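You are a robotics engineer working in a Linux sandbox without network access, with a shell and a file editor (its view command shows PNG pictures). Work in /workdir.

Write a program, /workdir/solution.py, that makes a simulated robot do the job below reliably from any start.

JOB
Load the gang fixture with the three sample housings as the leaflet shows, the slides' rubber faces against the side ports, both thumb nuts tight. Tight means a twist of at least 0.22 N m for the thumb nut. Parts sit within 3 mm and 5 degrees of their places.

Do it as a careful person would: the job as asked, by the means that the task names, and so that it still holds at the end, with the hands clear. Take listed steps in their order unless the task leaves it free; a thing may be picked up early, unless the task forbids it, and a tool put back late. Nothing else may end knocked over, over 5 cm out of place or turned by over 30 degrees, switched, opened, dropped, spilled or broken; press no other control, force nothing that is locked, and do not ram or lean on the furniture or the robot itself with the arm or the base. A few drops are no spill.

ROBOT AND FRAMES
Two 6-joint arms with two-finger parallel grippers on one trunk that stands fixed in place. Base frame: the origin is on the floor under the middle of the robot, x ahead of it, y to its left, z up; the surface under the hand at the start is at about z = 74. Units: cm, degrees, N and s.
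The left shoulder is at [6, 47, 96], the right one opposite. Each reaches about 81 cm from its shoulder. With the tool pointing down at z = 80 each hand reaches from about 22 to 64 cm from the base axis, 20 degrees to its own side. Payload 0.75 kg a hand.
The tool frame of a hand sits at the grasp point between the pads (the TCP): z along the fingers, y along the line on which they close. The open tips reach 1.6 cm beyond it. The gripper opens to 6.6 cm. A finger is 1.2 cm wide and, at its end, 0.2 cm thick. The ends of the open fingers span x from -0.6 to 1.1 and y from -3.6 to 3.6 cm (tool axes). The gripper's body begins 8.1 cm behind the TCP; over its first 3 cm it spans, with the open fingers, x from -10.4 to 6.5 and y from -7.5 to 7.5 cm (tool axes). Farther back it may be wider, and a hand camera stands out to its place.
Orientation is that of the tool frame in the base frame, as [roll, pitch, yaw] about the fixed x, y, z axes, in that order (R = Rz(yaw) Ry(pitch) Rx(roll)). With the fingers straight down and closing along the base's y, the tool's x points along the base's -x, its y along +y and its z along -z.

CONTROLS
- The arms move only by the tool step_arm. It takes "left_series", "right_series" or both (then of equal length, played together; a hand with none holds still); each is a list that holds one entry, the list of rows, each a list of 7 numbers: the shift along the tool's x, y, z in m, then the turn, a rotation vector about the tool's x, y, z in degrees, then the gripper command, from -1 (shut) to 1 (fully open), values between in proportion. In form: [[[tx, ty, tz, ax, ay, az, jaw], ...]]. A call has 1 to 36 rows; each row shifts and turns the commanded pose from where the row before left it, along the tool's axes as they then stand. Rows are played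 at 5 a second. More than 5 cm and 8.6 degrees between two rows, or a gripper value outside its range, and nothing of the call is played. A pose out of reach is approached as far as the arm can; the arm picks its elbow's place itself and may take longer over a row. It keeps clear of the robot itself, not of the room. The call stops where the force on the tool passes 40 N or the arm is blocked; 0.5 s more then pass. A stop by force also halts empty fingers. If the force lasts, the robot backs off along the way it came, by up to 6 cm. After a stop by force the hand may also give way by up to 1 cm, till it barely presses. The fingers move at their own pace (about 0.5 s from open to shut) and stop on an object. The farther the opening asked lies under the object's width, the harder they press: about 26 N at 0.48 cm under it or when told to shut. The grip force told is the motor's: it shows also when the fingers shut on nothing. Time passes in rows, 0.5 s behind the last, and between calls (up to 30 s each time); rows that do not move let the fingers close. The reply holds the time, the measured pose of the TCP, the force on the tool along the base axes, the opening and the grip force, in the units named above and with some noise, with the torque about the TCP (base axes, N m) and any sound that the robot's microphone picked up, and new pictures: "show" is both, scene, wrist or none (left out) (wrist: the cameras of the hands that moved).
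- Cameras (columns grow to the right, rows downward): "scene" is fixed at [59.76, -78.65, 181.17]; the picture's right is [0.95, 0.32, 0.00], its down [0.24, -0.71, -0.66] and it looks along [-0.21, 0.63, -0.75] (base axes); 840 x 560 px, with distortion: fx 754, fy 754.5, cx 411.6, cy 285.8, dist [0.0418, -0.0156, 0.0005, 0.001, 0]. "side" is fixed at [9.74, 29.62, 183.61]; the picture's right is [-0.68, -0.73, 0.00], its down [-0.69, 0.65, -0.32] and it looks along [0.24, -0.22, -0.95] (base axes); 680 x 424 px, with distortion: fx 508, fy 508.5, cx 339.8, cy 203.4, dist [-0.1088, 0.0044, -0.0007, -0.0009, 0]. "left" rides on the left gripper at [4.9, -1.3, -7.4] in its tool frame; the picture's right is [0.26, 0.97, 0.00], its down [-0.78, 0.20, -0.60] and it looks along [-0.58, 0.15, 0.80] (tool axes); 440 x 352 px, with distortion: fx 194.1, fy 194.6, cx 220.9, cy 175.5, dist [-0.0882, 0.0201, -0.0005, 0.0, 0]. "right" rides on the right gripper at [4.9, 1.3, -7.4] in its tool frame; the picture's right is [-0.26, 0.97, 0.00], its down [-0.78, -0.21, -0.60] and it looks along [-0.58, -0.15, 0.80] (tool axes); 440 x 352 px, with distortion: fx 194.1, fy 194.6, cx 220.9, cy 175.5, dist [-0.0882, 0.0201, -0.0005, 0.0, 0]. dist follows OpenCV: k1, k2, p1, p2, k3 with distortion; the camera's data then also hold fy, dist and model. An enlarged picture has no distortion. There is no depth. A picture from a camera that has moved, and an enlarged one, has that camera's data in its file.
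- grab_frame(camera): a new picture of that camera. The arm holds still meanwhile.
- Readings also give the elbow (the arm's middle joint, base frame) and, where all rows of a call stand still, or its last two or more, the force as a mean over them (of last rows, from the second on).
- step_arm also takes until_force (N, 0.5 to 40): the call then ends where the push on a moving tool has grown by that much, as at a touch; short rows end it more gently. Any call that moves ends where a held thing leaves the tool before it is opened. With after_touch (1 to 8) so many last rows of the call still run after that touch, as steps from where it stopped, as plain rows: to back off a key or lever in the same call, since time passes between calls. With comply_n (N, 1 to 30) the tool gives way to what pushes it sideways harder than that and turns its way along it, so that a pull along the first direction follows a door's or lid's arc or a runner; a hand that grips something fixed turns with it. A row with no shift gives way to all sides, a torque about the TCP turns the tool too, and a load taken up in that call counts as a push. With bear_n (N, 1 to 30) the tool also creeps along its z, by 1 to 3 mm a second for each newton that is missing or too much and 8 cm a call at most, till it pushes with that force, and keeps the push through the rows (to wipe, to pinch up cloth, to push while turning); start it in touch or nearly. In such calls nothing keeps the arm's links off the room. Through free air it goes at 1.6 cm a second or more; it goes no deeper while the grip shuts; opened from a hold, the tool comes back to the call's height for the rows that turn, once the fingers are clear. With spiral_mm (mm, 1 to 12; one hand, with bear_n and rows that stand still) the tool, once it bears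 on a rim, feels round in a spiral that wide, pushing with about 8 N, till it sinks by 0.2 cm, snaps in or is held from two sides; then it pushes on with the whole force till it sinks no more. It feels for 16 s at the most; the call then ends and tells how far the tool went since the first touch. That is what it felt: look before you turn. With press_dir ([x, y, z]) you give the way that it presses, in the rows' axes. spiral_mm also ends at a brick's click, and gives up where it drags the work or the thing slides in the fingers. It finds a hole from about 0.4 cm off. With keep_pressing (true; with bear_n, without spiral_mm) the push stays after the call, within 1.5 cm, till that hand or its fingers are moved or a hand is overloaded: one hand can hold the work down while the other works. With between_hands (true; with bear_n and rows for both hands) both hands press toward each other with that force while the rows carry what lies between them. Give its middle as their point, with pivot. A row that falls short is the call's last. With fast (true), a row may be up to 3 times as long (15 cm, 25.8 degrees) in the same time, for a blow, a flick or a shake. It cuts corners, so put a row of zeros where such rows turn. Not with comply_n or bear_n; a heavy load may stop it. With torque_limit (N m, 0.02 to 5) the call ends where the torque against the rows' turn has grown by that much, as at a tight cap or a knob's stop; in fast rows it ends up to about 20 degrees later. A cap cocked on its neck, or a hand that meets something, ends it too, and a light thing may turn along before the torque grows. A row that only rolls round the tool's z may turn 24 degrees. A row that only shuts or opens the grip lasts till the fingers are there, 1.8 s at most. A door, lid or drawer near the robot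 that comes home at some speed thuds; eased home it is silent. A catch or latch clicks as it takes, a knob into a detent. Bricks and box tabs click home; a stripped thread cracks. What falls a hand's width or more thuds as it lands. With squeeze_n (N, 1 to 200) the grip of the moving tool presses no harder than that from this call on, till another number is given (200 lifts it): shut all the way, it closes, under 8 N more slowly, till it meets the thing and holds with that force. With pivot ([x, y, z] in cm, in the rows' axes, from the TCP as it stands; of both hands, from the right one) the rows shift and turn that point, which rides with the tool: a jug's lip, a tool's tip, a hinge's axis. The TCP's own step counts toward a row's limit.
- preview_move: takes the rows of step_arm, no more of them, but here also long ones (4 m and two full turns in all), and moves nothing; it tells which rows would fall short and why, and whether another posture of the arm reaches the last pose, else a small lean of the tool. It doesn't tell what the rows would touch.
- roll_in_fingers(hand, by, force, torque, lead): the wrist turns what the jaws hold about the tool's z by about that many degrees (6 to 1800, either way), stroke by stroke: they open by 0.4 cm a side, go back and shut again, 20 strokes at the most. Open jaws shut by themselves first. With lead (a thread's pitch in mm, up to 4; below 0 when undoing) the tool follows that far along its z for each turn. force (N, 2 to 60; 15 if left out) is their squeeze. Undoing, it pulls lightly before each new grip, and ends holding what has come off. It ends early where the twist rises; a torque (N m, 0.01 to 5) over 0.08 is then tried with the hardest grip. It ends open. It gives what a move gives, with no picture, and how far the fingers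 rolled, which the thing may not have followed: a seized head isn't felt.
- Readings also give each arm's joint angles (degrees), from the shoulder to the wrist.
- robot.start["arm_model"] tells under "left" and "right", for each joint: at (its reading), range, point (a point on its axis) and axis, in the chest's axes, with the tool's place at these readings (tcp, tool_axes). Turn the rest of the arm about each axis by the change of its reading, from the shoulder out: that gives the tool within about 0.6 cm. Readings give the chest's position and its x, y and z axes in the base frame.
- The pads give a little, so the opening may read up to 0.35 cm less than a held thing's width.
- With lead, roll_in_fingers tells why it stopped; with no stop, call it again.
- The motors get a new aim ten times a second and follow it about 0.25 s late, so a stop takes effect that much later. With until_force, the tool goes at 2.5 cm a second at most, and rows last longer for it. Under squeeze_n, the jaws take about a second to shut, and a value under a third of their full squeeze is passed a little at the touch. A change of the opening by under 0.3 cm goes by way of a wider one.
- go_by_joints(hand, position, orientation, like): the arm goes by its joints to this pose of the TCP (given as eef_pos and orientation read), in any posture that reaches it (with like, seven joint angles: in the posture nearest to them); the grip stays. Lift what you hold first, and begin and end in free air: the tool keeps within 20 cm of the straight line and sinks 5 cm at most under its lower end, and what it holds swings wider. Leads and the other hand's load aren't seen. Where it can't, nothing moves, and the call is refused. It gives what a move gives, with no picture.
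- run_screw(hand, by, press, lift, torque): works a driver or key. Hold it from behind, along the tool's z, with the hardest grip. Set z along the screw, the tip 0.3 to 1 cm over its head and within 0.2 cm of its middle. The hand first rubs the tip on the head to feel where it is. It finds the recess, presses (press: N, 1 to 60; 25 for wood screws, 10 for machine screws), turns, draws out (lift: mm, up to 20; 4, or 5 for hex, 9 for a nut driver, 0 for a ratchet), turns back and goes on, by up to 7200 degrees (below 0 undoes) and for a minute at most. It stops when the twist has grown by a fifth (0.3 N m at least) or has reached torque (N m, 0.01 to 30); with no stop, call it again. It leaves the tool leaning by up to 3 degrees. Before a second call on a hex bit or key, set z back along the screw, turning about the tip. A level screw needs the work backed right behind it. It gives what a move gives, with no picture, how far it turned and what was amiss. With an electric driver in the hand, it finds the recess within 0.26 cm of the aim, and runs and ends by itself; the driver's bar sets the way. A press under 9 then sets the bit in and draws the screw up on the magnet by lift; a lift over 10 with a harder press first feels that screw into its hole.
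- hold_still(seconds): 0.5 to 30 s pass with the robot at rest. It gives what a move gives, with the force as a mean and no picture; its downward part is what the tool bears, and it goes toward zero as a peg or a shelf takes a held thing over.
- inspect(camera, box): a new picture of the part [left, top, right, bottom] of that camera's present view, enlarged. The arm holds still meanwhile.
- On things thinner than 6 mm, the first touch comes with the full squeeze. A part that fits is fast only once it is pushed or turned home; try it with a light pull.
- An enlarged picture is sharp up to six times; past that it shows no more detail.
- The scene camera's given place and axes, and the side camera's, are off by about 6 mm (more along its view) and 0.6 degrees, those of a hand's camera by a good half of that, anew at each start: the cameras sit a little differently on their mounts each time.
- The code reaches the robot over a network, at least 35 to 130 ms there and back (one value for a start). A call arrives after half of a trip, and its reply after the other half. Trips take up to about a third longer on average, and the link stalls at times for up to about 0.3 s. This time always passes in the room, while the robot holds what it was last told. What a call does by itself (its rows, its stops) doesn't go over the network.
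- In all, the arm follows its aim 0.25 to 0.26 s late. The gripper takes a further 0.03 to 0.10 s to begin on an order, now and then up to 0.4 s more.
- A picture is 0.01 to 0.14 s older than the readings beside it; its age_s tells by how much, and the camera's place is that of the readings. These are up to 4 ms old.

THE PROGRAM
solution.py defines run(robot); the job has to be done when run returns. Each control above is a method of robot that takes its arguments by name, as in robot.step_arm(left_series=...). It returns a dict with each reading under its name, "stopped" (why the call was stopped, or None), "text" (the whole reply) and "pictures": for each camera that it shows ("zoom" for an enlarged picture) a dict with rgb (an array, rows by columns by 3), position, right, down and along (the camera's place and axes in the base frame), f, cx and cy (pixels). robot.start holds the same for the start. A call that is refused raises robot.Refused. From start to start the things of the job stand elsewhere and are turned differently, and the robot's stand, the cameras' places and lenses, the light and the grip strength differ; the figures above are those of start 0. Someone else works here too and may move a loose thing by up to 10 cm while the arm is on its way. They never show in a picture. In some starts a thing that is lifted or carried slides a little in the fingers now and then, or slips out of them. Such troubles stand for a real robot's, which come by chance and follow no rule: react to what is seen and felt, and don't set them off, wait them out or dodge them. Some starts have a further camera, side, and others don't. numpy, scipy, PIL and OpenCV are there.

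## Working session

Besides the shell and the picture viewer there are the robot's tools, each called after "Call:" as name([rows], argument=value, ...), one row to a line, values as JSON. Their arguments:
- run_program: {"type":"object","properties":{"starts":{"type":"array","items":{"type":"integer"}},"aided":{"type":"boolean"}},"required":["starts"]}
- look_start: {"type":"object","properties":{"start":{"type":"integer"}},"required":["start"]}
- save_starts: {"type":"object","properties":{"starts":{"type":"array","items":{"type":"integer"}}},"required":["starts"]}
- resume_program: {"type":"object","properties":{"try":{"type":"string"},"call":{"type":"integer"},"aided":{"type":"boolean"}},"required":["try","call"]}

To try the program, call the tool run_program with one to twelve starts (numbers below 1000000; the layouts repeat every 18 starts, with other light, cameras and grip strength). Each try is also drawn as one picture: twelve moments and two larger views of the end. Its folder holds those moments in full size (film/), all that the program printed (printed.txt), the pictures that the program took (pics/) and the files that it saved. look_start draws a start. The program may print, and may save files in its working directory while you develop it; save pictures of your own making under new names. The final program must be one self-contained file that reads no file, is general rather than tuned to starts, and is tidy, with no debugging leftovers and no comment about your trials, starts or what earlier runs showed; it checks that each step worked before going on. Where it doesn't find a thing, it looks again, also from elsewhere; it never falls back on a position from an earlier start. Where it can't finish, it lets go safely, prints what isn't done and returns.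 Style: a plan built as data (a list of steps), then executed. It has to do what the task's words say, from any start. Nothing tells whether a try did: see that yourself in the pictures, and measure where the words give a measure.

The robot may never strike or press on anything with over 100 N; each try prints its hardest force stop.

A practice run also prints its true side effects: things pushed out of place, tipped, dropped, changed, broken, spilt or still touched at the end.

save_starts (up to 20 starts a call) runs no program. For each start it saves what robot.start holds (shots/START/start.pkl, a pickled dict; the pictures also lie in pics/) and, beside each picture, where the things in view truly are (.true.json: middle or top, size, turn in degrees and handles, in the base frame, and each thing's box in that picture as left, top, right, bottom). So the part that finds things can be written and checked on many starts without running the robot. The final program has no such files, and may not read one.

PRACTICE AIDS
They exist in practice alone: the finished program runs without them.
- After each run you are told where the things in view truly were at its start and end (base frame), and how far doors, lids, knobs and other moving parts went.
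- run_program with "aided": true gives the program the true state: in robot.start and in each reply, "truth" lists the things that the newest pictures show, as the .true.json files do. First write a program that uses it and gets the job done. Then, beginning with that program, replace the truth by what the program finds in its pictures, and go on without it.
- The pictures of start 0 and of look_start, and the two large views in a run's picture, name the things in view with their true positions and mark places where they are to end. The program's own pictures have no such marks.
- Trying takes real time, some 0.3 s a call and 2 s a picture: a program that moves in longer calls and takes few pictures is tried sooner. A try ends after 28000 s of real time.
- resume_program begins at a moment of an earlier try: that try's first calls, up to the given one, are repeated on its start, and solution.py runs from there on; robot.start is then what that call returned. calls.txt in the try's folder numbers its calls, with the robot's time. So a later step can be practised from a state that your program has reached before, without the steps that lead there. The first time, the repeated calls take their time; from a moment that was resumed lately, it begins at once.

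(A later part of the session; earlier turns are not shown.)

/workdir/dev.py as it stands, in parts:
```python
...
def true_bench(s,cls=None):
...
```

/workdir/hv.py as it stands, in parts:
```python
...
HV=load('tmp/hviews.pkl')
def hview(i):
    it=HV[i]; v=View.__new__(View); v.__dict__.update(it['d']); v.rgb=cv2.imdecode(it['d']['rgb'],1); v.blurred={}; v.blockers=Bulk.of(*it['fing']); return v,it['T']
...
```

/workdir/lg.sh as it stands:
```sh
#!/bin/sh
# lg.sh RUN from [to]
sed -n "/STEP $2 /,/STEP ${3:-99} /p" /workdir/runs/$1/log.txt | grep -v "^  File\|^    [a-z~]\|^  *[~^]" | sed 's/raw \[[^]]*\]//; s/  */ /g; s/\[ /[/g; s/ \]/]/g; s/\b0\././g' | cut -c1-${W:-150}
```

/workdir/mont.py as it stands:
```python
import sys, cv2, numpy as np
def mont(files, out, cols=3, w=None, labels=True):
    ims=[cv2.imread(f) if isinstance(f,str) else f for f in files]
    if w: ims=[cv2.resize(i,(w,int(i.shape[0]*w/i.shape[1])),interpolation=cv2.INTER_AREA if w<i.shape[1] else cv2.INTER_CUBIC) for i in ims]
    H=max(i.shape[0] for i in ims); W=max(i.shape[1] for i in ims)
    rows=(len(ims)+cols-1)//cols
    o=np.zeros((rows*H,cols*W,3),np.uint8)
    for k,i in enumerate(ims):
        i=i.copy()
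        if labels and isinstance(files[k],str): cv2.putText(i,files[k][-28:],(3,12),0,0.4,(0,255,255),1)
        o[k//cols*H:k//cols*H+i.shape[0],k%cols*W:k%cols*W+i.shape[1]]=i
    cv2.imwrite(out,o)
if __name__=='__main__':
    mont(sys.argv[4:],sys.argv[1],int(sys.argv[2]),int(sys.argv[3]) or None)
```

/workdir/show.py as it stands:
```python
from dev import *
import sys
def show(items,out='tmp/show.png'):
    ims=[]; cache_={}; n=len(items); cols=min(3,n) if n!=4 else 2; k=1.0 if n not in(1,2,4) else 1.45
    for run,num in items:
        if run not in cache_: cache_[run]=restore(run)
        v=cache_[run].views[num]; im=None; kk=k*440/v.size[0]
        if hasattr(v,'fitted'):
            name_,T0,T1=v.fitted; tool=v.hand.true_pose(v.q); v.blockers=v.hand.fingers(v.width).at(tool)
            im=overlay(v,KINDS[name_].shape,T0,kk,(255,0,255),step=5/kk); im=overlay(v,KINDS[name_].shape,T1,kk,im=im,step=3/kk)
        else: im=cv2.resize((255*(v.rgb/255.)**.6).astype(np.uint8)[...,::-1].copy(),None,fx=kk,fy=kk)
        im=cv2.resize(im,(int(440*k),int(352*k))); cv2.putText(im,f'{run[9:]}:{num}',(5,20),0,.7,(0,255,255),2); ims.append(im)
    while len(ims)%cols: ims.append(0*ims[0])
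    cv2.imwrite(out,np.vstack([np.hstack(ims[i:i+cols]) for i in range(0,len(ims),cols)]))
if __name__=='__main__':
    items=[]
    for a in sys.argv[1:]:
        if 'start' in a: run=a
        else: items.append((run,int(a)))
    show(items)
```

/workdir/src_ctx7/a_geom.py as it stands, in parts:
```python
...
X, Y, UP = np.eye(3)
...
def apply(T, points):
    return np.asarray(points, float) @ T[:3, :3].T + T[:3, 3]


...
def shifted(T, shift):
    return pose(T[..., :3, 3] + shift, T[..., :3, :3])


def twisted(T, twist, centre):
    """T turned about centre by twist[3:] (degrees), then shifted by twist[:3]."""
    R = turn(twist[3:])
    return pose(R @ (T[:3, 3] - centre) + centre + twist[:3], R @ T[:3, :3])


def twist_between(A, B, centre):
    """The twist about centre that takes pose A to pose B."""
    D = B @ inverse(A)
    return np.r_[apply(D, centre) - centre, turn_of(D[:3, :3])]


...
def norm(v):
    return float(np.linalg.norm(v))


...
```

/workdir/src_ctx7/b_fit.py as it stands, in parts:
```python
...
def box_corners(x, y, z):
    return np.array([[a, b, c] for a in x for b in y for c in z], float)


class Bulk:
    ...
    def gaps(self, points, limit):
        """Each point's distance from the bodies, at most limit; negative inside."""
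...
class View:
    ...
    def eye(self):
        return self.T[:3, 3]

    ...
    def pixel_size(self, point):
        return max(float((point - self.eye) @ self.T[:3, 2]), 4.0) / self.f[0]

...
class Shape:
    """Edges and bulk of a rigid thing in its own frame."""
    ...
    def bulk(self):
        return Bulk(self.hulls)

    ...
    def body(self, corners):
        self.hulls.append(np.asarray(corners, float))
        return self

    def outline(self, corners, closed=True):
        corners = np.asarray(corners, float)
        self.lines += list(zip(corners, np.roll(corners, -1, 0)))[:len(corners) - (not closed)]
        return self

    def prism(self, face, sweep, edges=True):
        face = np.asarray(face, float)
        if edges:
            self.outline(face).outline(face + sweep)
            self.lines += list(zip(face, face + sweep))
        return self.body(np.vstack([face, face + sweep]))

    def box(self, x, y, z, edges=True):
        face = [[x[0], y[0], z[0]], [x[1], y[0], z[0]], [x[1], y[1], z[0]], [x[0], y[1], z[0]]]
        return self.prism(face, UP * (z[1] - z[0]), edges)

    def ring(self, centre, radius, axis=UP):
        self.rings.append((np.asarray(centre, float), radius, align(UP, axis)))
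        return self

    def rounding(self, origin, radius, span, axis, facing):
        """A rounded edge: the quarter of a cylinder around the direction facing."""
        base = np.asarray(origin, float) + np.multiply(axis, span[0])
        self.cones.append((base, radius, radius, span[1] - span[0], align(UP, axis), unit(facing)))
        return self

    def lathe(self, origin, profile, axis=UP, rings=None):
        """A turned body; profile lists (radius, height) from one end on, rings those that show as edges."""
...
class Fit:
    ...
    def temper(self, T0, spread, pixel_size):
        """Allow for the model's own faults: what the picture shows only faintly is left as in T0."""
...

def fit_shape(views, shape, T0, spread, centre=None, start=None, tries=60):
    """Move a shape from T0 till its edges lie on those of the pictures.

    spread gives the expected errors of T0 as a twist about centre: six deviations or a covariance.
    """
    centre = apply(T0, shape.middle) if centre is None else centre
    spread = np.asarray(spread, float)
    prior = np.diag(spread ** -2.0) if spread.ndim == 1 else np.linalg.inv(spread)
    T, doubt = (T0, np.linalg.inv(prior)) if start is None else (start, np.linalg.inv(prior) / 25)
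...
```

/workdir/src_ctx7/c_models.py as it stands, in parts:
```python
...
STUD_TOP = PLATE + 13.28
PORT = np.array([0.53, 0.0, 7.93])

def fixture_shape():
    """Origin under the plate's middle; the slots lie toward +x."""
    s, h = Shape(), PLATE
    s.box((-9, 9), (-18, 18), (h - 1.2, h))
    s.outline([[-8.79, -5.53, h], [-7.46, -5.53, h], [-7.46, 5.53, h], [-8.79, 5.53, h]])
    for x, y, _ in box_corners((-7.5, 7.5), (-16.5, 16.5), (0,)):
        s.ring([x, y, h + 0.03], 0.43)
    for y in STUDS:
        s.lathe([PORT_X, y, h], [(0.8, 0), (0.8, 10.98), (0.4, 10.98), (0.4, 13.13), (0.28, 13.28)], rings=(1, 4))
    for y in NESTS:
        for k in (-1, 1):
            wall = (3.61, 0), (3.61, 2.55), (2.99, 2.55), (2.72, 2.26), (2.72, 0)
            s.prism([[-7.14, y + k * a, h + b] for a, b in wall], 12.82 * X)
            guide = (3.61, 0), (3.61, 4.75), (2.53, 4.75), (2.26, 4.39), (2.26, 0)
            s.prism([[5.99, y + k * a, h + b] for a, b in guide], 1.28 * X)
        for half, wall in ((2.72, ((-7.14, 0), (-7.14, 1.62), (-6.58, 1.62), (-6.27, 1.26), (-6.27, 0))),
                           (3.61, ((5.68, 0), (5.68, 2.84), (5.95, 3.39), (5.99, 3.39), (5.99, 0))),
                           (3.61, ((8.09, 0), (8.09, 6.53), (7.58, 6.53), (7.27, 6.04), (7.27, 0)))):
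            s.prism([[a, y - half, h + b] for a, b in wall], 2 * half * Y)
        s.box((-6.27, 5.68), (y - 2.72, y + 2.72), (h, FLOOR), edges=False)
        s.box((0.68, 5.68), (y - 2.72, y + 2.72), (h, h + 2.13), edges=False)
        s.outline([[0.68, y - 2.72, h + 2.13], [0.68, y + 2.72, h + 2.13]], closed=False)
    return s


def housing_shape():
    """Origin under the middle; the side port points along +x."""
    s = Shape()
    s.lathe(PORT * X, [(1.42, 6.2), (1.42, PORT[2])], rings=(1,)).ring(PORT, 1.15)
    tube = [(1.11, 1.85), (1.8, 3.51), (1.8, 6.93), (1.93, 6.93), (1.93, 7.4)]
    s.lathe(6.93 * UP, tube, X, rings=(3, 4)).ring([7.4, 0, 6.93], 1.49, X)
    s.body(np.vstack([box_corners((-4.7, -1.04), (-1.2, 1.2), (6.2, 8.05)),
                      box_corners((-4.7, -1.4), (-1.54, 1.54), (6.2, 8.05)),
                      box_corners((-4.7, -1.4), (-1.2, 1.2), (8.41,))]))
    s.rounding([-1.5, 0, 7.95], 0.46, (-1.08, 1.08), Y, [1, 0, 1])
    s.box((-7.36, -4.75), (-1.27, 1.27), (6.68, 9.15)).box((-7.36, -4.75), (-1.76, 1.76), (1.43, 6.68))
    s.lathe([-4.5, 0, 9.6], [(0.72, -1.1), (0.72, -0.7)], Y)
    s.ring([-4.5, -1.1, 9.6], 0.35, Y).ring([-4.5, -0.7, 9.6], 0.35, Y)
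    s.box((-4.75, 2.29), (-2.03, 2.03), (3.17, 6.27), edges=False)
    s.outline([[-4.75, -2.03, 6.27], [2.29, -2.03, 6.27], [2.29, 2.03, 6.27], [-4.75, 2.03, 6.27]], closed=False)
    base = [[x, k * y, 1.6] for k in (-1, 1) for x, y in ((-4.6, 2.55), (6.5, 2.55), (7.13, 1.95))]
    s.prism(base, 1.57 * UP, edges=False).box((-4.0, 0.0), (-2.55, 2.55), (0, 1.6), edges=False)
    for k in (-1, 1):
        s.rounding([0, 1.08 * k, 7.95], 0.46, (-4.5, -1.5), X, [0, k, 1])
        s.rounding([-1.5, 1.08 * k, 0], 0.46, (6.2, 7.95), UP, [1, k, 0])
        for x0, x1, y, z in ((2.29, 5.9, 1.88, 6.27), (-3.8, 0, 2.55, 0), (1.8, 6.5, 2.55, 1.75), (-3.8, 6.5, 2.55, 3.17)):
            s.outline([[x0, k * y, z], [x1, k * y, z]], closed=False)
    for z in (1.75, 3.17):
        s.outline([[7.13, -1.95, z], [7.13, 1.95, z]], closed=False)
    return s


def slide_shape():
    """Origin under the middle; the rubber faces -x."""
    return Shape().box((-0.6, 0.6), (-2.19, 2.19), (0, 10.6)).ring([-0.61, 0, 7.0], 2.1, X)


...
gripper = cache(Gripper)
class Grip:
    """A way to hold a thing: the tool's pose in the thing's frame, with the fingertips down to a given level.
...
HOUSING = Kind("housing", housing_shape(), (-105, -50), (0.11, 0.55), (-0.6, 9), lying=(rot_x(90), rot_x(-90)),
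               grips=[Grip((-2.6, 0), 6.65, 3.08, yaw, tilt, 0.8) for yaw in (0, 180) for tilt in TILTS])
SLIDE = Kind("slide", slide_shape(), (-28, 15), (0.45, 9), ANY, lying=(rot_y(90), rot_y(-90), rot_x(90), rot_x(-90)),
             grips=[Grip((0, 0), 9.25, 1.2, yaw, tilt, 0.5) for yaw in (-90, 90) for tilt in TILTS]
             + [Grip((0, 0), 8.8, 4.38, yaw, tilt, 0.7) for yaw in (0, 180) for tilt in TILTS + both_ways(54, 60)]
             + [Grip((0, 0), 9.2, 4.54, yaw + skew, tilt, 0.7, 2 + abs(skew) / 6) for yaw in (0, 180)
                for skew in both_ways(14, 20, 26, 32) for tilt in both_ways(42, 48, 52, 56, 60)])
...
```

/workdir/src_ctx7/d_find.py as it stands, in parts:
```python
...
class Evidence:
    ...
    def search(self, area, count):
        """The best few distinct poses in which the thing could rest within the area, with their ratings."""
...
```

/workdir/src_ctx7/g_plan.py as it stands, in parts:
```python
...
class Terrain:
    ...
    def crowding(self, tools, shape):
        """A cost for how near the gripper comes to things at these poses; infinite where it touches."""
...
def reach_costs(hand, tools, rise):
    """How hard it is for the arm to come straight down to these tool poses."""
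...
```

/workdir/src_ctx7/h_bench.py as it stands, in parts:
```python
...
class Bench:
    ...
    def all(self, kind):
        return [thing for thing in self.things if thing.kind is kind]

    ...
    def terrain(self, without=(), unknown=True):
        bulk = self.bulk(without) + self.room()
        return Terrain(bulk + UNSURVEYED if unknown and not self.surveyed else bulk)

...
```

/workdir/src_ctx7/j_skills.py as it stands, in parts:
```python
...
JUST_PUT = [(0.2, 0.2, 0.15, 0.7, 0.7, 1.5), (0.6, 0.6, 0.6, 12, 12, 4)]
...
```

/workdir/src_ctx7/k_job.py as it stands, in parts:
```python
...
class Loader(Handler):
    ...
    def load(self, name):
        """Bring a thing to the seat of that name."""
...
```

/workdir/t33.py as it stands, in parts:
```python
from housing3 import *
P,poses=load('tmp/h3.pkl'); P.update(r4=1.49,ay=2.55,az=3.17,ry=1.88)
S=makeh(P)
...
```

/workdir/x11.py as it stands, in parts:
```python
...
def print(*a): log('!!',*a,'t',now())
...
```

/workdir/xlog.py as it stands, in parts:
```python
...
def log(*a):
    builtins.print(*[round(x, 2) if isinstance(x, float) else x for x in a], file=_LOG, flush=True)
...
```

```bash
cd /workdir && python3 - <<'E'
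import re
s=open('src/c_models.py').read()
a=s.index('def housing_shape'); b=s.index('def slide_shape')
new='''def port_shape():
    """The top port of a housing, in the housing's frame."""
    return Shape().lathe(PORT * X, [(1.47, 6.2), (1.47, PORT[2])], rings=(1,)).ring(PORT, 1.11)


def housing_shape():
    """Origin under the middle; the side port points along +x, the open shroud with the contacts along -x."""
    s = port_shape()
    tube = [(1.13, 1.85), (1.81, 3.53), (1.81, 6.98), (1.96, 6.98), (1.96, 7.4)]
    s.lathe(6.98 * UP, tube, X, rings=(3, 4)).ring([7.4, 0, 6.98], 1.49, X)
    s.body(np.vstack([box_corners((-4.7, -1.06), (-1.08, 1.08), (6.2, 8.03)),
                      box_corners((-4.7, -1.53), (-1.55, 1.55), (6.2, 8.03)),
                      box_corners((-4.7, -1.53), (-1.08, 1.08), (8.49,))]))
    s.rounding([-1.53, 0, 8.03], 0.47, (-1.08, 1.08), Y, [1, 0, 1])
    s.lathe([-4.53, 0, 9.65], [(0.73, -1.08), (0.73, -0.68)], Y)
    s.ring([-4.53, -1.08, 9.65], 0.36, Y).ring([-4.53, -0.68, 9.65], 0.36, Y)
    s.box((-4.75, 2.33), (-2.1, 2.1), (3.17, 6.28), edges=False)
    s.outline([[-4.75, -2.1, 6.28], [2.33, -2.1, 6.28], [2.33, 2.1, 6.28], [-4.75, 2.1, 6.28]], closed=False)
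    base = [[x, k * y, 1.6] for k in (-1, 1) for x, y in ((-4.6, 2.55), (6.5, 2.55), (7.13, 1.95))]
    s.prism(base, 1.57 * UP, edges=False).box((-4.0, 0.0), (-2.55, 2.55), (0, 1.6), edges=False)
    s.box((-7.28, -4.7), (-1.3, 1.3), (9.07, 9.19), edges=False).box((-5.0, -4.7), (-1.3, 1.3), (1.43, 9.07), edges=False)
    s.outline([[-7.28, -1.3, 9.19], [-7.28, 1.3, 9.19], [-4.7, 1.3, 9.19], [-4.7, -1.3, 9.19]])
    for x, y, z in ((7.13, 1.95, 1.75), (7.13, 1.95, 3.17), (-7.28, 1.13, 9.07)):
        s.line([x, -y, z], [x, y, z])
    s.line([-6.52, 0.85, 2.2], [-6.52, 0.85, 8.97])
    for z in 8.03 - 0.883 * np.arange(7):
        s.outline([[-6.58, 0.155 * a, z + 0.155 * b] for a, b in ((-1, -1), (-1, 1), (1, 1), (1, -1))])
    for k in (-1, 1):
        s.rounding([0, 1.08 * k, 8.03], 0.47, (-4.5, -1.53), X, [0, k, 1])
        s.rounding([-1.53, 1.08 * k, 0], 0.47, (6.2, 8.03), UP, [1, k, 0])
        s.lathe([-6.98, 0.91 * k, 9.19], [(0.16, 0), (0.16, 0.33)], rings=(1,))
        s.line([-7.28, 1.13 * k, 6.53], [-7.28, 1.55 * k, 6.53])
        for inner, low, high in ((1.13, 6.71, 9.33), (1.55, 1.43, 6.71)):
            s.box((-7.36, -7.17), (k * inner, k * (inner + 0.275)), (low, high))
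            s.box((-7.28, -4.75), (k * (inner + 0.03), k * (inner + 0.17)), (low, min(high - 0.04, 9.07)), edges=False)
        for x0, x1, y, z in ((2.33, 5.9, 1.88, 6.28), (-3.8, 0, 2.55, 0), (1.8, 6.5, 2.55, 1.75),
                             (-3.8, 6.5, 2.55, 3.17), (-7.17, -4.75, 1.8, 6.68)):
            s.line([x0, k * y, z], [x1, k * y, z])
    return s


'''
s=s[:a]+new+s[b:]
s=s.replace("PORT = np.array([0.53, 0.0, 7.93])","PORT = np.array([0.53, 0.0, 7.94])")
s=s.replace("s.outline([[0.68, y - 2.72, h + 2.13], [0.68, y + 2.72, h + 2.13]], closed=False)","s.line([0.68, y - 2.72, h + 2.13], [0.68, y + 2.72, h + 2.13])")
open('src/c_models.py','w').write(s)
s=open('src/b_fit.py').read()
s=s.replace('''    def outline(self, corners, closed=True):''','''    def line(self, start, end):
        return self.outline([start, end], closed=False)

    def outline(self, corners, closed=True):''')
open('src/b_fit.py','w').write(s)
E
python3 - <<'E'
from hv import *
print(len(HOUSING.grips))
S=HOUSING.shape
for i in [153,147,150,16,17,23,24,25,26,2,5,8,37,40,43,47]:
    v,T=hview(i); T0=HV[i]['T0']; held=HV[i]['w']<3.5; out=[]
    for dev_ in (JUST_PUT if not held else [(.15,.08,.15,.3,.4,.8),(.8,.12,.8,.8,8,2)]):
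        c=apply(T0,[-2.6,0,7.5]) if held else apply(T0,[0,0,4]); sp=np.diag(np.square(dev_))
        t=time.time(); f=fit_shape([v],S,T0,sp,c,tries=100); su=f.temper(T0,sp,v.pixel_size(c))
        out+=[twist_between(T0,f.T,c),round(f.share,2),round(su,1)]
    print(i,HV[i]['run'][4:],HV[i]['n'],*out,round(time.time()-t,1))
E
```

```text
29
153 start7 14 [ 0.08  0.    0.06  0.03 -0.33  0.44] 0.49 0.6 [-0.24 -0.    0.71 13.    2.15  0.37] 0.39 2.8 0.1
147 start7 6 [ 0.01 -0.04  0.03 -0.14 -0.11  0.13] 0.7 0.1 [-0.19  0.46  0.26 13.2  -0.32  1.83] 0.51 2.3 0.1
150 start7 10 [ 0.03  0.01  0.04 -0.16 -0.11 -0.07] 0.66 0.2 [ 0.09  0.19  0.01  2.32 -0.35 -0.41] 0.69 0.2 0.1
16 start1 50 [-0.01 -0.07 -0.04 -0.12 -0.06  0.31] 0.37 1.1 [-0.01 -0.22 -0.04  1.43 -0.38  0.16] 0.61 6.6 0.2
17 start1 51 [-0.05 -0.15 -0.05  0.22 -0.37 -0.  ] 0.55 5.3 [ 0.21  0.   -0.36 -0.65 -0.14 -1.1 ] 0.45 1.2 0.1
23 start1 58 [-0.06 -0.07 -0.04 -0.06  0.14  0.28] 0.43 1.3 [ 0.21 -0.05  0.11 -0.56  1.42  0.55] 0.41 0.9 0.1
24 start1 60 [-0.04 -0.02  0.01 -0.1   0.09 -0.3 ] 0.39 0.4 [-0.4   0.02  0.12 -0.65  2.7   0.03] 0.47 1.1 0.2
25 start1 62 [ 0.19 -0.05  0.05  0.13 -0.05 -0.42] 0.37 2.5 [ 0.23  0.09  0.3   0.07 -3.13  1.29] 0.38 1.3 0.2
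26 start1 63 [-0.07 -0.05 -0.04  0.03 -0.1   0.45] 0.52 1.1 [-0.08 -0.12 -0.4  -1.94 -0.23  0.19] 0.58 7.2 0.2
2 start1 30 [-0.01 -0.03  0.04  0.17  0.06 -0.29] 0.65 0.2 [-0.02 -0.03  0.05  0.18  0.09 -0.3 ] 0.65 0.0 0.1
5 start1 34 [-0.04 -0.06  0.07 -0.16 -0.03  0.76] 0.63 0.7 [-0.08 -0.27  0.08 -3.11  0.35  1.45] 0.61 0.4 0.1
8 start1 38 [-0.02  0.05  0.04 -0.62 -0.25  0.14] 0.67 1.1 [ 0.05  0.25  0.01  2.13 -0.62 -0.26] 0.73 0.2 0.1
37 start1 77 [-0.03 -0.04  0.05  0.12  0.03  0.4 ] 0.66 0.3 [-0.03 -0.04  0.06  0.15  0.07  0.4 ] 0.66 0.0 0.1
40 start11 3 [-0.03  0.01  0.06 -0.25  0.1  -0.49] 0.62 0.5 [-0.5   0.49  0.47 15.    1.27  1.97] 0.46 3.8 0.1
43 start11 7 [ 0.04 -0.12  0.07 -0.19 -0.19 -0.16] 0.72 0.7 [  0.03   0.39  -0.35 -13.19  -3.81  -9.85] 0.47 8.1 0.1
47 start11 13 [-0.12 -0.05  0.07 -0.22 -0.01  0.71] 0.59 1.0 [-0.6   0.28  0.9  10.09  5.66  1.75] 0.41 4.6 0.2
```

```bash
cd /workdir && cat > t34.py <<'E'
from hv import *
import b_dummy if False else None
E
cat > t34.py <<'E'
from hv import *
import sys
P,poses=load('tmp/h3.pkl'); S=HOUSING.shape; rng=np.random.default_rng(1)
src=open('src/b_fit.py').read(); src=src[src.index('def fit_shape'):].replace('/ 25)','/ DIV)').replace('0, 3))','0, TOP))'); exec(src)
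def strat(v,T0,sp,c,N,div,top):
    global DIV,TOP; DIV,TOP=div,top; r=np.random.default_rng(0); fits=[]
    for k in range(N):
        st=twisted(T0,np.linalg.cholesky(sp)@r.normal(size=6)*(k>0),c) if div>1 else None
        f=fit_shape([v],S,T0,sp,c,st,tries=100 if N<20 else 40); tw=twist_between(T0,f.T,c); f.score=f.share-.003*tw@np.linalg.inv(sp)@tw; fits.append(f)
    return max(fits,key=lambda f:f.score)
res={}
for i,T in poses[::2]:
    v,_=hview(i); c=apply(T,[-2.6,0,7.5]); sd=np.array([.5,.15,.5,1.5,6,1.5]); A=np.kron(np.eye(2),T[:3,:3]); sp=A*sd**2@A.T
    T0=twisted(T,A@(sd*rng.normal(size=6)),c)
    for key in((1,1,3),(8,4,3),(8,4,2),(8,9,2),(24,9,2),(24,16,1)):
        t=time.time(); f=strat(v,T0,sp,c,*key); e=twist_between(T,f.T,c); res.setdefault(key,[]).append((norm(e[:3])<.25 and norm(e[3:])<2,time.time()-t,f.share))
for k,r in res.items(): print(k,np.mean(r,0))
E
time python3 t34.py
```

```text
(1, 1, 3) [0.67 0.11 0.66]
(8, 4, 3) [0.88 0.6  0.69]
(8, 4, 2) [0.88 0.58 0.69]
(8, 9, 2) [0.79 0.56 0.67]
(24, 9, 2) [0.83 1.34 0.69]
(24, 16, 1) [0.75 1.27 0.67]
real	1m48.209s
user	1m47.757s
sys	0m0.275s
```

```bash
cd /workdir && sed -i 's/for key in((1,1,3).*/for key in((8,2,3),(16,2,3),(16,4,3),(16,4,2)):/; s/^for k,r in res.*/for k,r in res.items(): print(k,np.mean(r,0))/' t34.py && sed -i 's/^        t=time.time(); f=strat.*/&\n        if key==(16,4,3) and not res[key][-1][0]: print(i,e,f.share,fit_shape([v],S,T,sd\/10,c).share)/' t34.py && time python3 t34.py
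```

```text
57 [  0.08   0.01  -0.22  -0.95 -13.01  -0.28] 0.5539033457249071 0.7267857142857143
(8, 2, 3) [0.92 0.6  0.7 ]
(16, 2, 3) [0.96 1.19 0.71]
(16, 4, 3) [0.96 1.06 0.71]
(16, 4, 2) [0.96 1.08 0.71]
real	1m36.257s
user	1m35.953s
sys	0m0.263s
```

```bash
cd /workdir && W=140 ./lg.sh 033_start12 12 15 | head -70; python3 show.py 033_start12 34 38 40 033_start17 58 62 64
```

```text
STEP 12 load left sleeve t 334.4 cpu 29.69 MB 963
 carry left sleeve [-11.87 -19.17 .] to left sleeve [-.97 9. 9.29] tilt 20 w 2.8 cost 2.54 t 285.4
 look 32 sleeve 0 [-.03 .03 .04 -.02 -. .] .96 307 .14
 short .19 2.4
 line up [.03 .03 -.12]
 width 2.71 2.8 [-.09 -.01 -.09]
 look 33 sleeve 0 [-.06 .02 .03 .02 -.09 -.02] .84 267 .31
 look 34 housing 0 [-.08 .01 .09 -.14 -.02 -.23] .57 249 1.71
 line up [-.01 -.01 -.02]
 insert .9 [-.12 -.08 -.52] [-.2, 1.4, 2.6]
 insert .9 [-.17 -.01 .09] [.1, -.8, 8.4]
 look 35 housing 0 [.02 .05 .06 .01 -.04 -.12] .61 301 .55
 look 35 sleeve 0 [.07 -.01 -.04 -. .04 -.] .91 131 .2
 put off .08 .04
 TRUTH sleeve centre [-.31 8.58 10.27] believed [-.97 9. 10.21] foot 9.3 yaw -61.0 tilt 0
STEP 13 load middle sleeve t 366.8 cpu 31.43 MB 963
 carry right sleeve [12.16 -23.38 .] to middle sleeve [-.97 . 9.29] tilt 20 w 2.8 cost 1.73 t 339.7
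 look 36 sleeve 0 [-.01 -.01 -.08 -.01 .01 -.] .95 328 .43
 line up [-.01 -.15 -.11]
 width 2.66 2.8 [-.04 -.07 .]
 look 37 sleeve 0 [-. -.03 .08 -.01 -.05 .03] .85 281 .46
 look 38 housing 0 [-.11 .28 .01 .05 -.01 .66] .39 181 5.3
 look 38 housing 1 [-.15 -.48 .06 .19 -.02 -1.18] .35 169 2.53
 TRUTH sleeve centre [-.61 -.42 14.27] believed [-1.25 -.1 14.32] foot 13.4 yaw 50.0 tilt 0
 TRUTH sleeve centre [-.31 8.58 10.27] believed [-1.25 -.1 14.32] foot 9.3 yaw -61.0 tilt 0
 TRUTH sleeve centre [21.39 -28.22 .87] believed [-1.25 -.1 14.32] foot .0 yaw -89.0 tilt 0
!! load: the seat of the middle sleeve is not seen t 384.0
 carry right sleeve [-1.25 -.1 13.4] to middle sleeve [-.97 . 9.29] tilt 20 w 2.8 cost 1.13 t 386.8
 look 39 sleeve 0 [-.01 -. .01 -. -.03 .01] .83 279 .01
 look 40 housing 0 [-.09 .28 -.03 .08 .01 .81] .41 196 5.88
 look 40 housing 1 [-.16 -.49 .1 .2 -.07 -1.18] .36 177 2.8
 TRUTH sleeve centre [-.41 -.52 13.87] believed [-1.01 -.22 13.9] foot 13.0 yaw 50.0 tilt 1
 TRUTH sleeve centre [-.31 8.58 10.27] believed [-1.01 -.22 13.9] foot 9.3 yaw -61.0 tilt 0
 TRUTH sleeve centre [21.39 -28.22 .87] believed [-1.01 -.22 13.9] foot .0 yaw -89.0 tilt 0
!! load: the seat of the middle sleeve is not seen t 388.7
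 carry right sleeve [-1.02 -.24 12.98] to middle sleeve [-.97 . 9.29] tilt 20 w 2.8 cost 1.13 t 391.5
 look 41 sleeve 0 [-. -. . . -.03 .] .82 276 .01
 look 42 housing 0 [-.11 .28 -. .05 -.01 .71] .39 180 5.44
 look 42 housing 1 [-.04 -.49 .02 .14 -.01 -1.3] .35 170 2.41
 TRUTH sleeve centre [-.41 -.42 14.07] believed [-1.07 -.1 14.14] foot 13.2 yaw 51.0 tilt 0
 TRUTH sleeve centre [-.31 8.58 10.27] believed [-1.07 -.1 14.14] foot 9.3 yaw -61.0 tilt 0
 TRUTH sleeve centre [21.39 -28.22 .87] believed [-1.07 -.1 14.14] foot .0 yaw -89.0 tilt 0
!! load: the seat of the middle sleeve is not seen t 393.2
 carry right sleeve [-1.08 -.1 13.21] to middle sleeve [-.97 . 9.29] tilt 20 w 2.8 cost 1.13 t 396.0
 look 43 sleeve 0 [. -. -. -.01 -.01 .01] .84 284 .0
 look 44 housing 0 [-.12 .24 -.02 .06 -.02 .73] .37 174 4.8
 look 44 housing 1 [-.17 -.52 .05 .22 -.02 -1.15] .34 166 2.82
 TRUTH sleeve centre [-.41 -.52 13.97] believed [-1.08 -.2 14.06] foot 13.1 yaw 51.0 tilt 1
 TRUTH sleeve centre [-.31 8.58 10.27] believed [-1.08 -.2 14.06] foot 9.3 yaw -61.0 tilt 0
 TRUTH sleeve centre [21.39 -28.22 .87] believed [-1.08 -.2 14.06] foot .0 yaw -89.0 tilt 0
!! load: the seat of the middle sleeve is not seen t 397.9
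 carry right sleeve [-1.08 -.21 13.14] to middle sleeve [-.97 . 9.29] tilt 19 w 2.8 cost 1.13 t 400.7
 look 45 sleeve 0 [-. -. . -.01 -.01 .01] .86 285 .0
 look 46 housing 0 [-.14 .27 . .03 -.01 .59] .35 161 5.16
 look 46 housing 1 [-.17 -.48 .04 .14 -.07 -1.2] .35 185 2.44
 TRUTH sleeve centre [-.31 -.32 14.27] believed [-.98 -.05 14.32] foot 13.4 yaw 50.0 tilt 0
 TRUTH sleeve centre [-.31 8.58 10.27] believed [-.98 -.05 14.32] foot 9.3 yaw -61.0 tilt 0
 TRUTH sleeve centre [21.39 -28.22 .87] believed [-.98 -.05 14.32] foot .0 yaw -89.0 tilt 0
!! load: the seat of the middle sleeve is not seen t 402.4
 carry right sleeve [-.98 -.05 13.39] to middle sleeve [-.97 . 9.29] tilt 20 w 2.8 cost 1.13 t 405.2
 look 47 sleeve 0 [. . -. -.01 -.01 .01] .85 280 .0
 look 48 housing 0 [-.11 .28 -.02 .07 -.02 .77] .37 171 5.7
 look 48 housing 1 [-.08 -.5 .11 .36 -. -1.03] .35 171 3.14
 TRUTH sleeve centre [-.41 -.52 14.17] believed [-1.06 -.25 14.15] foot 13.2 yaw 50.0 tilt 1
 TRUTH sleeve centre [-.31 8.58 10.27] believed [-1.06 -.25 14.15] foot 9.3 yaw -61.0 tilt 0
 TRUTH sleeve centre [21.39 -28.22 .87] believed [-1.06 -.25 14.15] foot .0 yaw -89.0 tilt 0
!! load: the seat of the middle sleeve is not seen t 407.1
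 carry right sleeve [-1.06 -.26 13.22] to middle sleeve [-.97 . 9.29] tilt 20 w 2.8 cost 1.13 t 409.9
 look 49 sleeve 0 [-. . -. -.01 -.01 .01] .85 284 .0
 look 50 housing 0 [-.13 .28 -. .04 -.01 .6] .36 170 5.41
```

View /workdir/tmp/show.png

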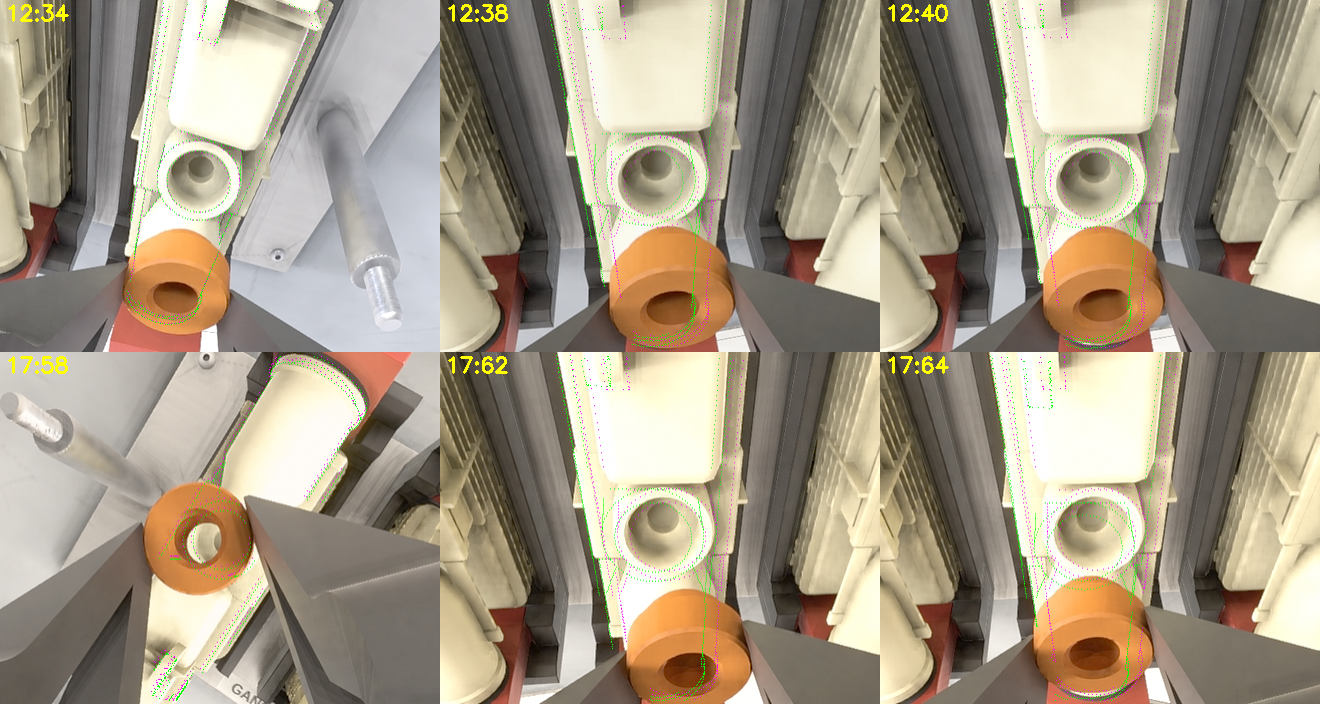

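```bash
cd /workdir && W=120 ./lg.sh 033_start3 9 12 | grep -v "line up\|short" | head -50; echo; W=120 ./lg.sh 033_start1 9 12 | grep -v "line up\|short\|TRUTH" | head -50
```

```text
STEP 9 load middle slide t 168.0 cpu 11.08 MB 133
 carry right slide [-9.23 -24.52 .41] to None [-14.5 -14.5 .] tilt 0 w 4.38 cost 21.58 t 100.6
 look 19 slide 0 [.01 -.08 .04 .03 .05 .15] .74 406 .23
 width 4.31 4.38 [.02 -.07 .09]
 look 20 slide 0 [-.01 -.05 .08 -.24 -.21 .01] .82 351 1.49
 set down [.1 .13 .05]
 look 21 slide 0 [-.2 -.04 -.04 .04 -.1 -.08] .7 425 .78
 TRUTH slide centre [-13.66 -14.43 5.26] believed [-14.7 -14.54 5.26] foot .0 yaw -105.0 tilt 0
 carry left slide [-14.69 -14.53 -.04] to middle slide [6.65 . 2.2] tilt 48 w 4.54 cost 13.39 t 184.1
 look 22 slide 0 [.25 .09 .11 -.2 -.03 -1.78] .7 361 3.15
 width 4.34 4.54 [-.04 -.03 .09]
 look 23 slide 0 [.04 .03 .1 -.92 .35 .79] .77 294 3.27
 look 24 fixture 0 [. . . . . .] .0 0 .0
 look 24 fixture 1 [. . . . . .] .0 0 .0
 TRUTH slide centre [6.84 .17 19.26] believed [6.41 .04 19.4] foot 13.9 yaw -88.0 tilt 1
 TRUTH slide centre [-3.46 -23.83 5.86] believed [6.41 .04 19.4] foot .6 yaw -81.0 tilt 0
 TRUTH slide centre [-12.96 -25.23 5.86] believed [6.41 .04 19.4] foot .6 yaw -81.0 tilt 0
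!! load: the seat of the middle slide is not seen t 239.2
 carry left slide [6.38 -.03 14.1] to middle slide [6.65 . 2.2] tilt 48 w 4.54 cost 6.78 t 240.9
 look 25 slide 0 [.01 .01 . -.14 .06 .19] .77 291 .13
 look 26 fixture 0 [. . . . . .] .0 0 .0
 look 26 fixture 1 [. . . . . .] .0 0 .0
 TRUTH slide centre [6.84 .47 19.56] believed [6.38 .29 19.79] foot 14.3 yaw -88.0 tilt 1
 TRUTH slide centre [-3.46 -23.83 5.86] believed [6.38 .29 19.79] foot .6 yaw -81.0 tilt 0
 TRUTH slide centre [-12.96 -25.23 5.86] believed [6.38 .29 19.79] foot .6 yaw -81.0 tilt 0
!! load: the seat of the middle slide is not seen t 243.9
 carry left slide [6.36 .28 14.49] to middle slide [6.65 . 2.2] tilt 48 w 4.54 cost 6.78 t 245.6
 look 27 slide 0 [. . -. -.02 .03 .11] .77 292 .06
 look 28 fixture 0 [. . . . . .] .0 0 .0
 look 28 fixture 1 [. . . . . .] .0 0 .0
 TRUTH slide centre [6.84 .37 19.36] believed [6.52 .13 19.56] foot 14.0 yaw -89.0 tilt 1
 TRUTH slide centre [-3.46 -23.83 5.86] believed [6.52 .13 19.56] foot .6 yaw -81.0 tilt 0
 TRUTH slide centre [-12.96 -25.23 5.86] believed [6.52 .13 19.56] foot .6 yaw -81.0 tilt 0
!! load: the seat of the middle slide is not seen t 248.6
 carry left slide [6.51 .16 14.26] to middle slide [6.65 . 2.2] tilt 48 w 4.54 cost 6.78 t 250.3
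 look 29 slide 0 [. -. . .01 .01 .08] .78 297 .05
 look 30 fixture 0 [. . . . . .] .0 0 .0
 look 30 fixture 1 [. . . . . .] .0 0 .0
 TRUTH slide centre [6.84 .17 19.56] believed [6.44 -.02 19.79] foot 14.3 yaw -88.0 tilt 0
 TRUTH slide centre [-3.46 -23.83 5.86] believed [6.44 -.02 19.79] foot .6 yaw -81.0 tilt 0
 TRUTH slide centre [-12.96 -25.23 5.86] believed [6.44 -.02 19.79] foot .6 yaw -81.0 tilt 0
!! load: the seat of the middle slide is not seen t 253.3
 carry left slide [6.43 -.05 14.49] to middle slide [6.65 . 2.2] tilt 48 w 4.54 cost 6.78 t 255.1
 look 31 slide 0 [.01 -. . -. .01 .08] .78 296 .04
 look 32 fixture 0 [. . . . . .] .0 0 .0
 look 32 fixture 1 [. . . . . .] .0 0 .0
 TRUTH slide centre [6.84 .27 19.96] believed [6.56 .01 20.12] foot 14.7 yaw -89.0 tilt 0
 TRUTH slide centre [-3.46 -23.83 5.86] believed [6.56 .01 20.12] foot .6 yaw -81.0 tilt 0
 TRUTH slide centre [-12.96 -25.23 5.86] believed [6.56 .01 20.12] foot .6 yaw -81.0 tilt 0
!! load: the seat of the middle slide is not seen t 258.1

STEP 9 load middle slide t 657.4 cpu 99.28 MB 258
 carry right slide [-6.05 -25.22 .42] to None [-14.5 -16. .] tilt 0 w 1.2 cost 21.75 t 585.6
 look 78 slide 0 [.03 .05 -.02 -.1 -.08 -.51] .77 348 .39
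 width 1.18 1.2 [.1 -.09 .2]
 look 79 slide 0 [.02 -.05 -.01 -.45 -.27 -.08] .84 277 3.44
 set down [.2 .03 .18]
 look 80 slide 0 [-.04 -.01 -.12 -.19 -.07 .4] .72 375 1.73
 carry left slide [-14.53 -16.03 -.12] to middle slide [6.65 . 2.2] tilt 48 w 4.54 cost 13.64 t 669.6
 look 81 slide 0 [-.02 .14 .14 .01 .06 .42] .66 320 1.63
 width 1.16 4.54 [.06 -.09 .23]
!! load: a slide was missed t 718.2
 candidate slide [-12.83 -16.37 .02] -180 .18 .44 27 .5 True
 candidate slide [-13.54 -14.82 .12] 99 .33 .51 48 .61 True
 candidate slide [-13.24 -15.16 -.03] -23 .19 .24 16 .3 True
 candidate slide [-13.95 -15.85 -.25] 41 .26 .56 65 .64 True
 candidate slide [-3.94 -23.89 -.11] 84 .07 .38 53 .4 False
 candidate slide [-3.23 -25.52 .03] -43 .13 .53 63 .57 False
 candidate slide [-13.55 -14.47 .07] 78 .28 .57 64 .65 True
 candidate slide [-14.68 -16.64 -.03] 162 .22 .37 43 .44 True
 carry right slide [-13.55 -14.47 .07] to middle slide [6.65 . 2.2] tilt 56 w 4.54 cost 20.49 t 732.8
 look 84 slide 0 [-.13 -.36 -.02 .02 -.04 1.17] .33 110 2.06
 look 84 slide 1 [-.19 -.46 -.17 -.05 -.18 11.13] .47 162 4.65
 width 1.13 4.54 [.04 -.05 -.05]
!! load: a slide was missed t 754.5
 candidate slide [-13.23 -15.75 -.05] 32 .45 .87 197 1.0 True
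 candidate slide [-12.02 -17.17 -.22] 43 .29 .55 108 .64 True
 carry right slide [-13.23 -15.75 .] to middle slide [6.65 . 2.2] tilt 56 w 4.54 cost 19.88 t 763.0
 look 87 slide 0 [.21 .14 -.05 -.01 -.02 -.18] .81 257 .93
 width 1.12 4.54 [.09 -.27 -.23]
!! load: a slide was missed t 790.0
 candidate slide [-13.05 -14.92 -.04] -25 .6 .81 183 .99 True
 candidate slide [-13.05 -14.92 -.04] -25 .6 .81 183 .99 True
 candidate slide [-13.05 -14.92 -.05] 155 .52 .76 171 .91 True
 carry left slide [-13.05 -14.92 .] to middle slide [6.65 . 2.2] tilt 48 w 4.54 cost 13.76 t 791.0
 look 90 slide 0 [-.13 .24 . -.05 .04 1.2] .67 321 1.27
 width 1.14 4.54 [-.19 -.13 -.06]
!! load: a slide was missed t 831.4
 candidate slide [-10. -15.48 -.06] 112 .27 .55 102 .63 True
 candidate slide [-12.48 -14.7 -.25] 41 .51 .86 176 1.02 True
 candidate slide [-13.34 -13.4 .04] 130 .37 .4 85 .51 True
 candidate slide [-12.5 -14.72 -.21] -140 .4 .74 136 .86 True
 carry right slide [-12.48 -14.7 .] to middle slide [6.65 . 2.2] tilt 56 w 4.54 cost 18.97 t 845.4
 look 93 slide 0 [-.08 .04 -.1 .02 -.01 .14] .83 240 .82
 width 4.17 4.54 [.14 .01 .08]
 look 94 slide 0 [.1 -.07 .06 .58 .18 -.29] .75 285 3.25
 look 95 fixture 0 [. . . . . .] .0 0 .0
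 look 95 fixture 1 [. . . . . .] .0 0 .0
!! load: the seat of the middle slide is not seen t 874.0
 carry right slide [6.35 -.15 13.19] to middle slide [6.65 . 2.2] tilt 54 w 4.54 cost 8.88 t 876.3
 look 96 slide 0 [. -.01 -. .17 .04 -.06] .77 293 .11
```

```bash
cd /workdir && cat > t35.py <<'E'
from dev import *
import sys
def setup(s):
    b=true_bench(s,Loader); 
    for t,n in zip(b.all(HOUSING),('left','middle','right')): t.T=b.seats[n+' housing'].T
    return b
for s,name in((1,'middle'),(1,'right'),(1,'left'),(5,'middle')):
    b=setup(s); ter=b.terrain(); seat=b.seats[name+' slide']
    for hand in b.hands:
      for depth in(.7,1.1):
        for h in(0,1,2):
            out=[]
            for skew in(0,8,15,20,26):
                G=[(t*sg,Grip((0,0),level,4.54,yaw+k*skew,t*sg,depth)) for yaw in(0,180) for k in(-1,1) for sg in(-1,1) for t in range(36,76,2) for level in (9.2-(depth-.7)*.6,)]
                G=[(t,g) for t,g in G if SLIDE.shape.bulk.gaps(apply(g.T,gripper(0,5.54).body),1).min()>.25]
                tools=np.array([shifted(seat.T,h*UP)@g.T for t,g in G])
                c=reach_costs(hand,tools,9.56-h); ok=np.isfinite(c)
                if ok.any(): c[ok]+=ter.crowding(tools[ok],gripper(hand.sign,5.5))
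                ok=np.isfinite(c); ts=sorted({t*(1 if T[2,0]<0 else 1)*(1) if 0 else abs(t)*(-1 if T[2,0]<0 else 1) for (t,g),T,o in zip(G,tools,ok) if o})
                out.append(f'{skew}:{ts[0]}..{ts[-1]}({c.min():.1f})' if ts else f'{skew}:-')
            if any('..' in o for o in out): print(s,name,hand.side,depth,h,*out)
E
python3 t35.py
```

```text
1 middle left 0.7 0 0:- 8:- 15:-56..-54(5.9) 20:-56..-52(4.4) 26:-58..-50(4.0)
1 middle left 0.7 1 0:- 8:-60..-60(8.0) 15:-62..-54(5.1) 20:-62..-52(4.4) 26:-62..-50(3.9)
1 middle left 0.7 2 0:- 8:-64..-60(7.3) 15:-68..-54(5.0) 20:-68..50(4.4) 26:-70..-50(3.8)
1 middle left 1.1 0 0:- 8:- 15:-56..-54(6.9) 20:-56..-52(5.3) 26:-56..-50(4.4)
1 middle left 1.1 1 0:- 8:- 15:-62..-54(5.7) 20:-62..-52(4.6) 26:-62..-50(4.0)
1 middle left 1.1 2 0:- 8:-62..-60(7.6) 15:-66..-54(5.1) 20:-66..54(4.5) 26:-64..-50(3.9)
1 middle right 0.7 0 0:- 8:- 15:- 20:-56..-56(7.8) 26:-58..-54(5.6)
1 middle right 0.7 1 0:- 8:- 15:-60..-60(8.1) 20:-62..-56(6.9) 26:-64..-54(4.8)
1 middle right 0.7 2 0:- 8:- 15:-64..-60(7.4) 20:-68..-56(5.8) 26:-70..-54(4.7)
1 middle right 1.1 0 0:- 8:- 15:- 20:- 26:-56..-56(6.6)
1 middle right 1.1 1 0:- 8:- 15:- 20:-60..-58(6.7) 26:-62..-56(5.4)
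1 middle right 1.1 2 0:- 8:- 15:-62..-62(8.1) 20:-66..-58(5.7) 26:-66..-56(4.9)
1 right right 0.7 0 0:-48..42(5.1) 8:-56..44(3.0) 15:-68..42(2.4) 20:-56..52(2.2) 26:-52..50(2.1)
1 right right 0.7 1 0:-56..46(4.4) 8:-62..48(2.9) 15:-74..46(2.4) 20:-60..58(2.2) 26:-52..52(2.1)
1 right right 0.7 2 0:-64..50(3.5) 8:-68..50(2.8) 15:-74..50(2.4) 20:-68..64(2.2) 26:-52..52(2.1)
1 right right 1.1 0 0:-52..-46(4.6) 8:-56..42(3.3) 15:-54..42(2.5) 20:-54..52(2.3) 26:-52..50(2.2)
1 right right 1.1 1 0:-54..46(3.8) 8:-62..46(2.9) 15:-70..46(2.5) 20:-60..58(2.2) 26:-52..52(2.1)
1 right right 1.1 2 0:-62..48(3.6) 8:-66..48(2.9) 15:-74..50(2.5) 20:-66..64(2.2) 26:-52..52(2.1)
1 left left 0.7 0 0:-48..42(3.0) 8:-56..44(2.4) 15:-70..42(2.0) 20:-68..52(1.9) 26:-50..48(1.7)
1 left left 0.7 1 0:-56..46(2.8) 8:-62..48(2.3) 15:-74..46(2.0) 20:-72..54(1.9) 26:-50..50(1.7)
1 left left 0.7 2 0:-64..50(2.8) 8:-68..50(2.3) 15:-74..50(2.0) 20:-74..64(1.9) 26:-50..50(1.7)
1 left left 1.1 0 0:-52..42(3.3) 8:-56..42(2.4) 15:-68..42(2.1) 20:-54..52(2.0) 26:-50..48(1.8)
1 left left 1.1 1 0:-54..46(2.9) 8:-62..46(2.4) 15:-74..46(2.0) 20:-70..54(1.9) 26:-50..50(1.8)
1 left left 1.1 2 0:-62..48(2.9) 8:-66..48(2.3) 15:-74..50(2.0) 20:-74..54(1.9) 26:-50..50(1.8)
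5 middle left 0.7 0 0:-54..42(2.6) 8:-56..44(2.0) 15:-70..42(1.8) 20:-68..44(1.7) 26:-50..40(1.7)
5 middle left 0.7 1 0:-60..46(2.5) 8:-62..48(2.0) 15:-74..46(1.8) 20:-72..48(1.7) 26:-52..42(1.6)
5 middle left 0.7 2 0:-64..50(2.5) 8:-68..50(2.0) 15:-74..50(1.8) 20:-74..50(1.7) 26:-70..46(1.6)
5 middle left 1.1 0 0:-56..42(2.6) 8:-56..42(2.0) 15:-68..42(1.8) 20:-66..42(1.8) 26:-50..38(1.7)
5 middle left 1.1 1 0:-62..46(2.5) 8:-62..46(2.0) 15:-74..46(1.8) 20:-70..46(1.7) 26:-52..42(1.7)
5 middle left 1.1 2 0:-66..48(2.5) 8:-66..48(2.0) 15:-74..50(1.8) 20:-74..54(1.7) 26:-52..46(1.6)
5 middle right 0.7 0 0:- 8:- 15:- 20:- 26:-58..-56(6.0)
5 middle right 0.7 1 0:- 8:- 15:- 20:-62..-58(7.4) 26:-64..-56(5.2)
5 middle right 0.7 2 0:- 8:- 15:-64..-64(9.1) 20:-68..-58(6.2) 26:-70..-56(5.0)
5 middle right 1.1 0 0:- 8:- 15:- 20:- 26:-56..-56(7.0)
5 middle right 1.1 1 0:- 8:- 15:- 20:-60..-60(8.0) 26:-62..-56(6.0)
5 middle right 1.1 2 0:- 8:- 15:- 20:-66..-60(6.7) 26:-66..-56(5.4)
```

```bash
cd /workdir && for r in runs/033_start*; do echo $r $(grep "TRUTH housing.*foot 2.[0-9] " $r/log.txt | sed 's/.*centre \[\([^]]*\)\].*tilt/\1 t/' | awk '{printf "%s,%s(%s) ",$1,$2,$5}' | cut -c1-150); done; python3 - <<'E'
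import glob,re,numpy as np
for kind in('fixture','housing','slide','sleeve','nipple','bar','nut'):
    R=[]
    for f in glob.glob('/workdir/runs/033_start*/log.txt'):
        for l in open(f):
            m=re.search(rf'look \d+ {kind} 0 \[(.*)\] ([\d.]+) (\d+)',l)
            if m and int(m[3]): R.append([*map(float,m[1].split()),float(m[2])])
    R=np.array(R); print(kind,len(R),'share pct',np.percentile(R[:,6],[5,25,50,75]).round(2),'mean',R[:,:3].mean(0).round(2),'sd',R[:,:3].std(0).round(2))
E
grep -h -B8 -A3 "insert.* -2\.[3-6][0-9]*\]" runs/033_start{2,12,15,17,6}/log.txt | grep -v "line up" | head -0; grep -c "insert 1.3" runs/033_start*/log.txt
```

```text
runs/033_start1 -0.8,8.96(0) -0.8,0.06(0) -0.8,-8.84(0) -0.8,9.06(0) -0.8,-8.84(0) -0.9,0.06(0) -0.8,-8.84(0) -0.8,0.06(0) -0.8,9.06(0)
runs/033_start11 -1.73,-0.27(0) -1.73,-9.37(0) -1.83,-0.27(0) -1.73,8.73(0)
runs/033_start12 -0.91,-9.32(0) -0.81,-0.42(0) -0.81,8.58(0)
runs/033_start15 -0.97,-9.08(0) -1.07,-0.08(0) -1.07,8.82(0)
runs/033_start17 -2.35,-8.62(0) -2.25,0.28(0) -2.25,9.18(0)
runs/033_start2 -1.9,-8.76(0) -1.9,0.24(0) -1.9,9.24(0)
runs/033_start3 -0.36,-0.03(0) -0.36,-8.93(0) -0.36,-0.03(0) -0.36,8.97(0)
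runs/033_start4 -1.12,-8.84(0) -1.22,0.16(0) -1.12,9.06(0)
runs/033_start6 -0.27,-9.02(0) -0.37,0.18(0) -0.27,8.98(0)
runs/033_start7 -0.77,0.32(0) -0.77,-8.58(0) -0.77,0.32(6) -0.77,0.32(6) -0.77,-8.58(0)
fixture 128 share pct [0.65 0.71 0.76 0.8 ] mean [0.03 0.02 0.03] sd [0.08 0.06 0.06]
housing 166 share pct [0.35 0.53 0.61 0.67] mean [-0.03  0.02  0.04] sd [0.09 0.13 0.08]
slide 120 share pct [0.58 0.66 0.74 0.8 ] mean [-0.   -0.01  0.01] sd [0.08 0.07 0.07]
sleeve 73 share pct [0.8  0.84 0.87 0.91] mean [-0.01 -0.    0.  ] sd [0.07 0.06 0.05]
nipple 31 share pct [0.66 0.82 0.87 0.91] mean [0.01 0.   0.01] sd [0.07 0.09 0.06]
bar 33 share pct [0.91 0.94 0.98 1.  ] mean [-0.   -0.05 -0.03] sd [0.09 0.09 0.09]
nut 11 share pct [0.6  0.68 0.69 0.75] mean [-0.04 -0.01 -0.02] sd [0.16 0.08 0.12]
runs/033_start1/log.txt:4
runs/033_start11/log.txt:2
runs/033_start12/log.txt:1
runs/033_start15/log.txt:1
runs/033_start17/log.txt:1
runs/033_start2/log.txt:1
runs/033_start3/log.txt:0
runs/033_start4/log.txt:2
runs/033_start6/log.txt:2
runs/033_start7/log.txt:0
```

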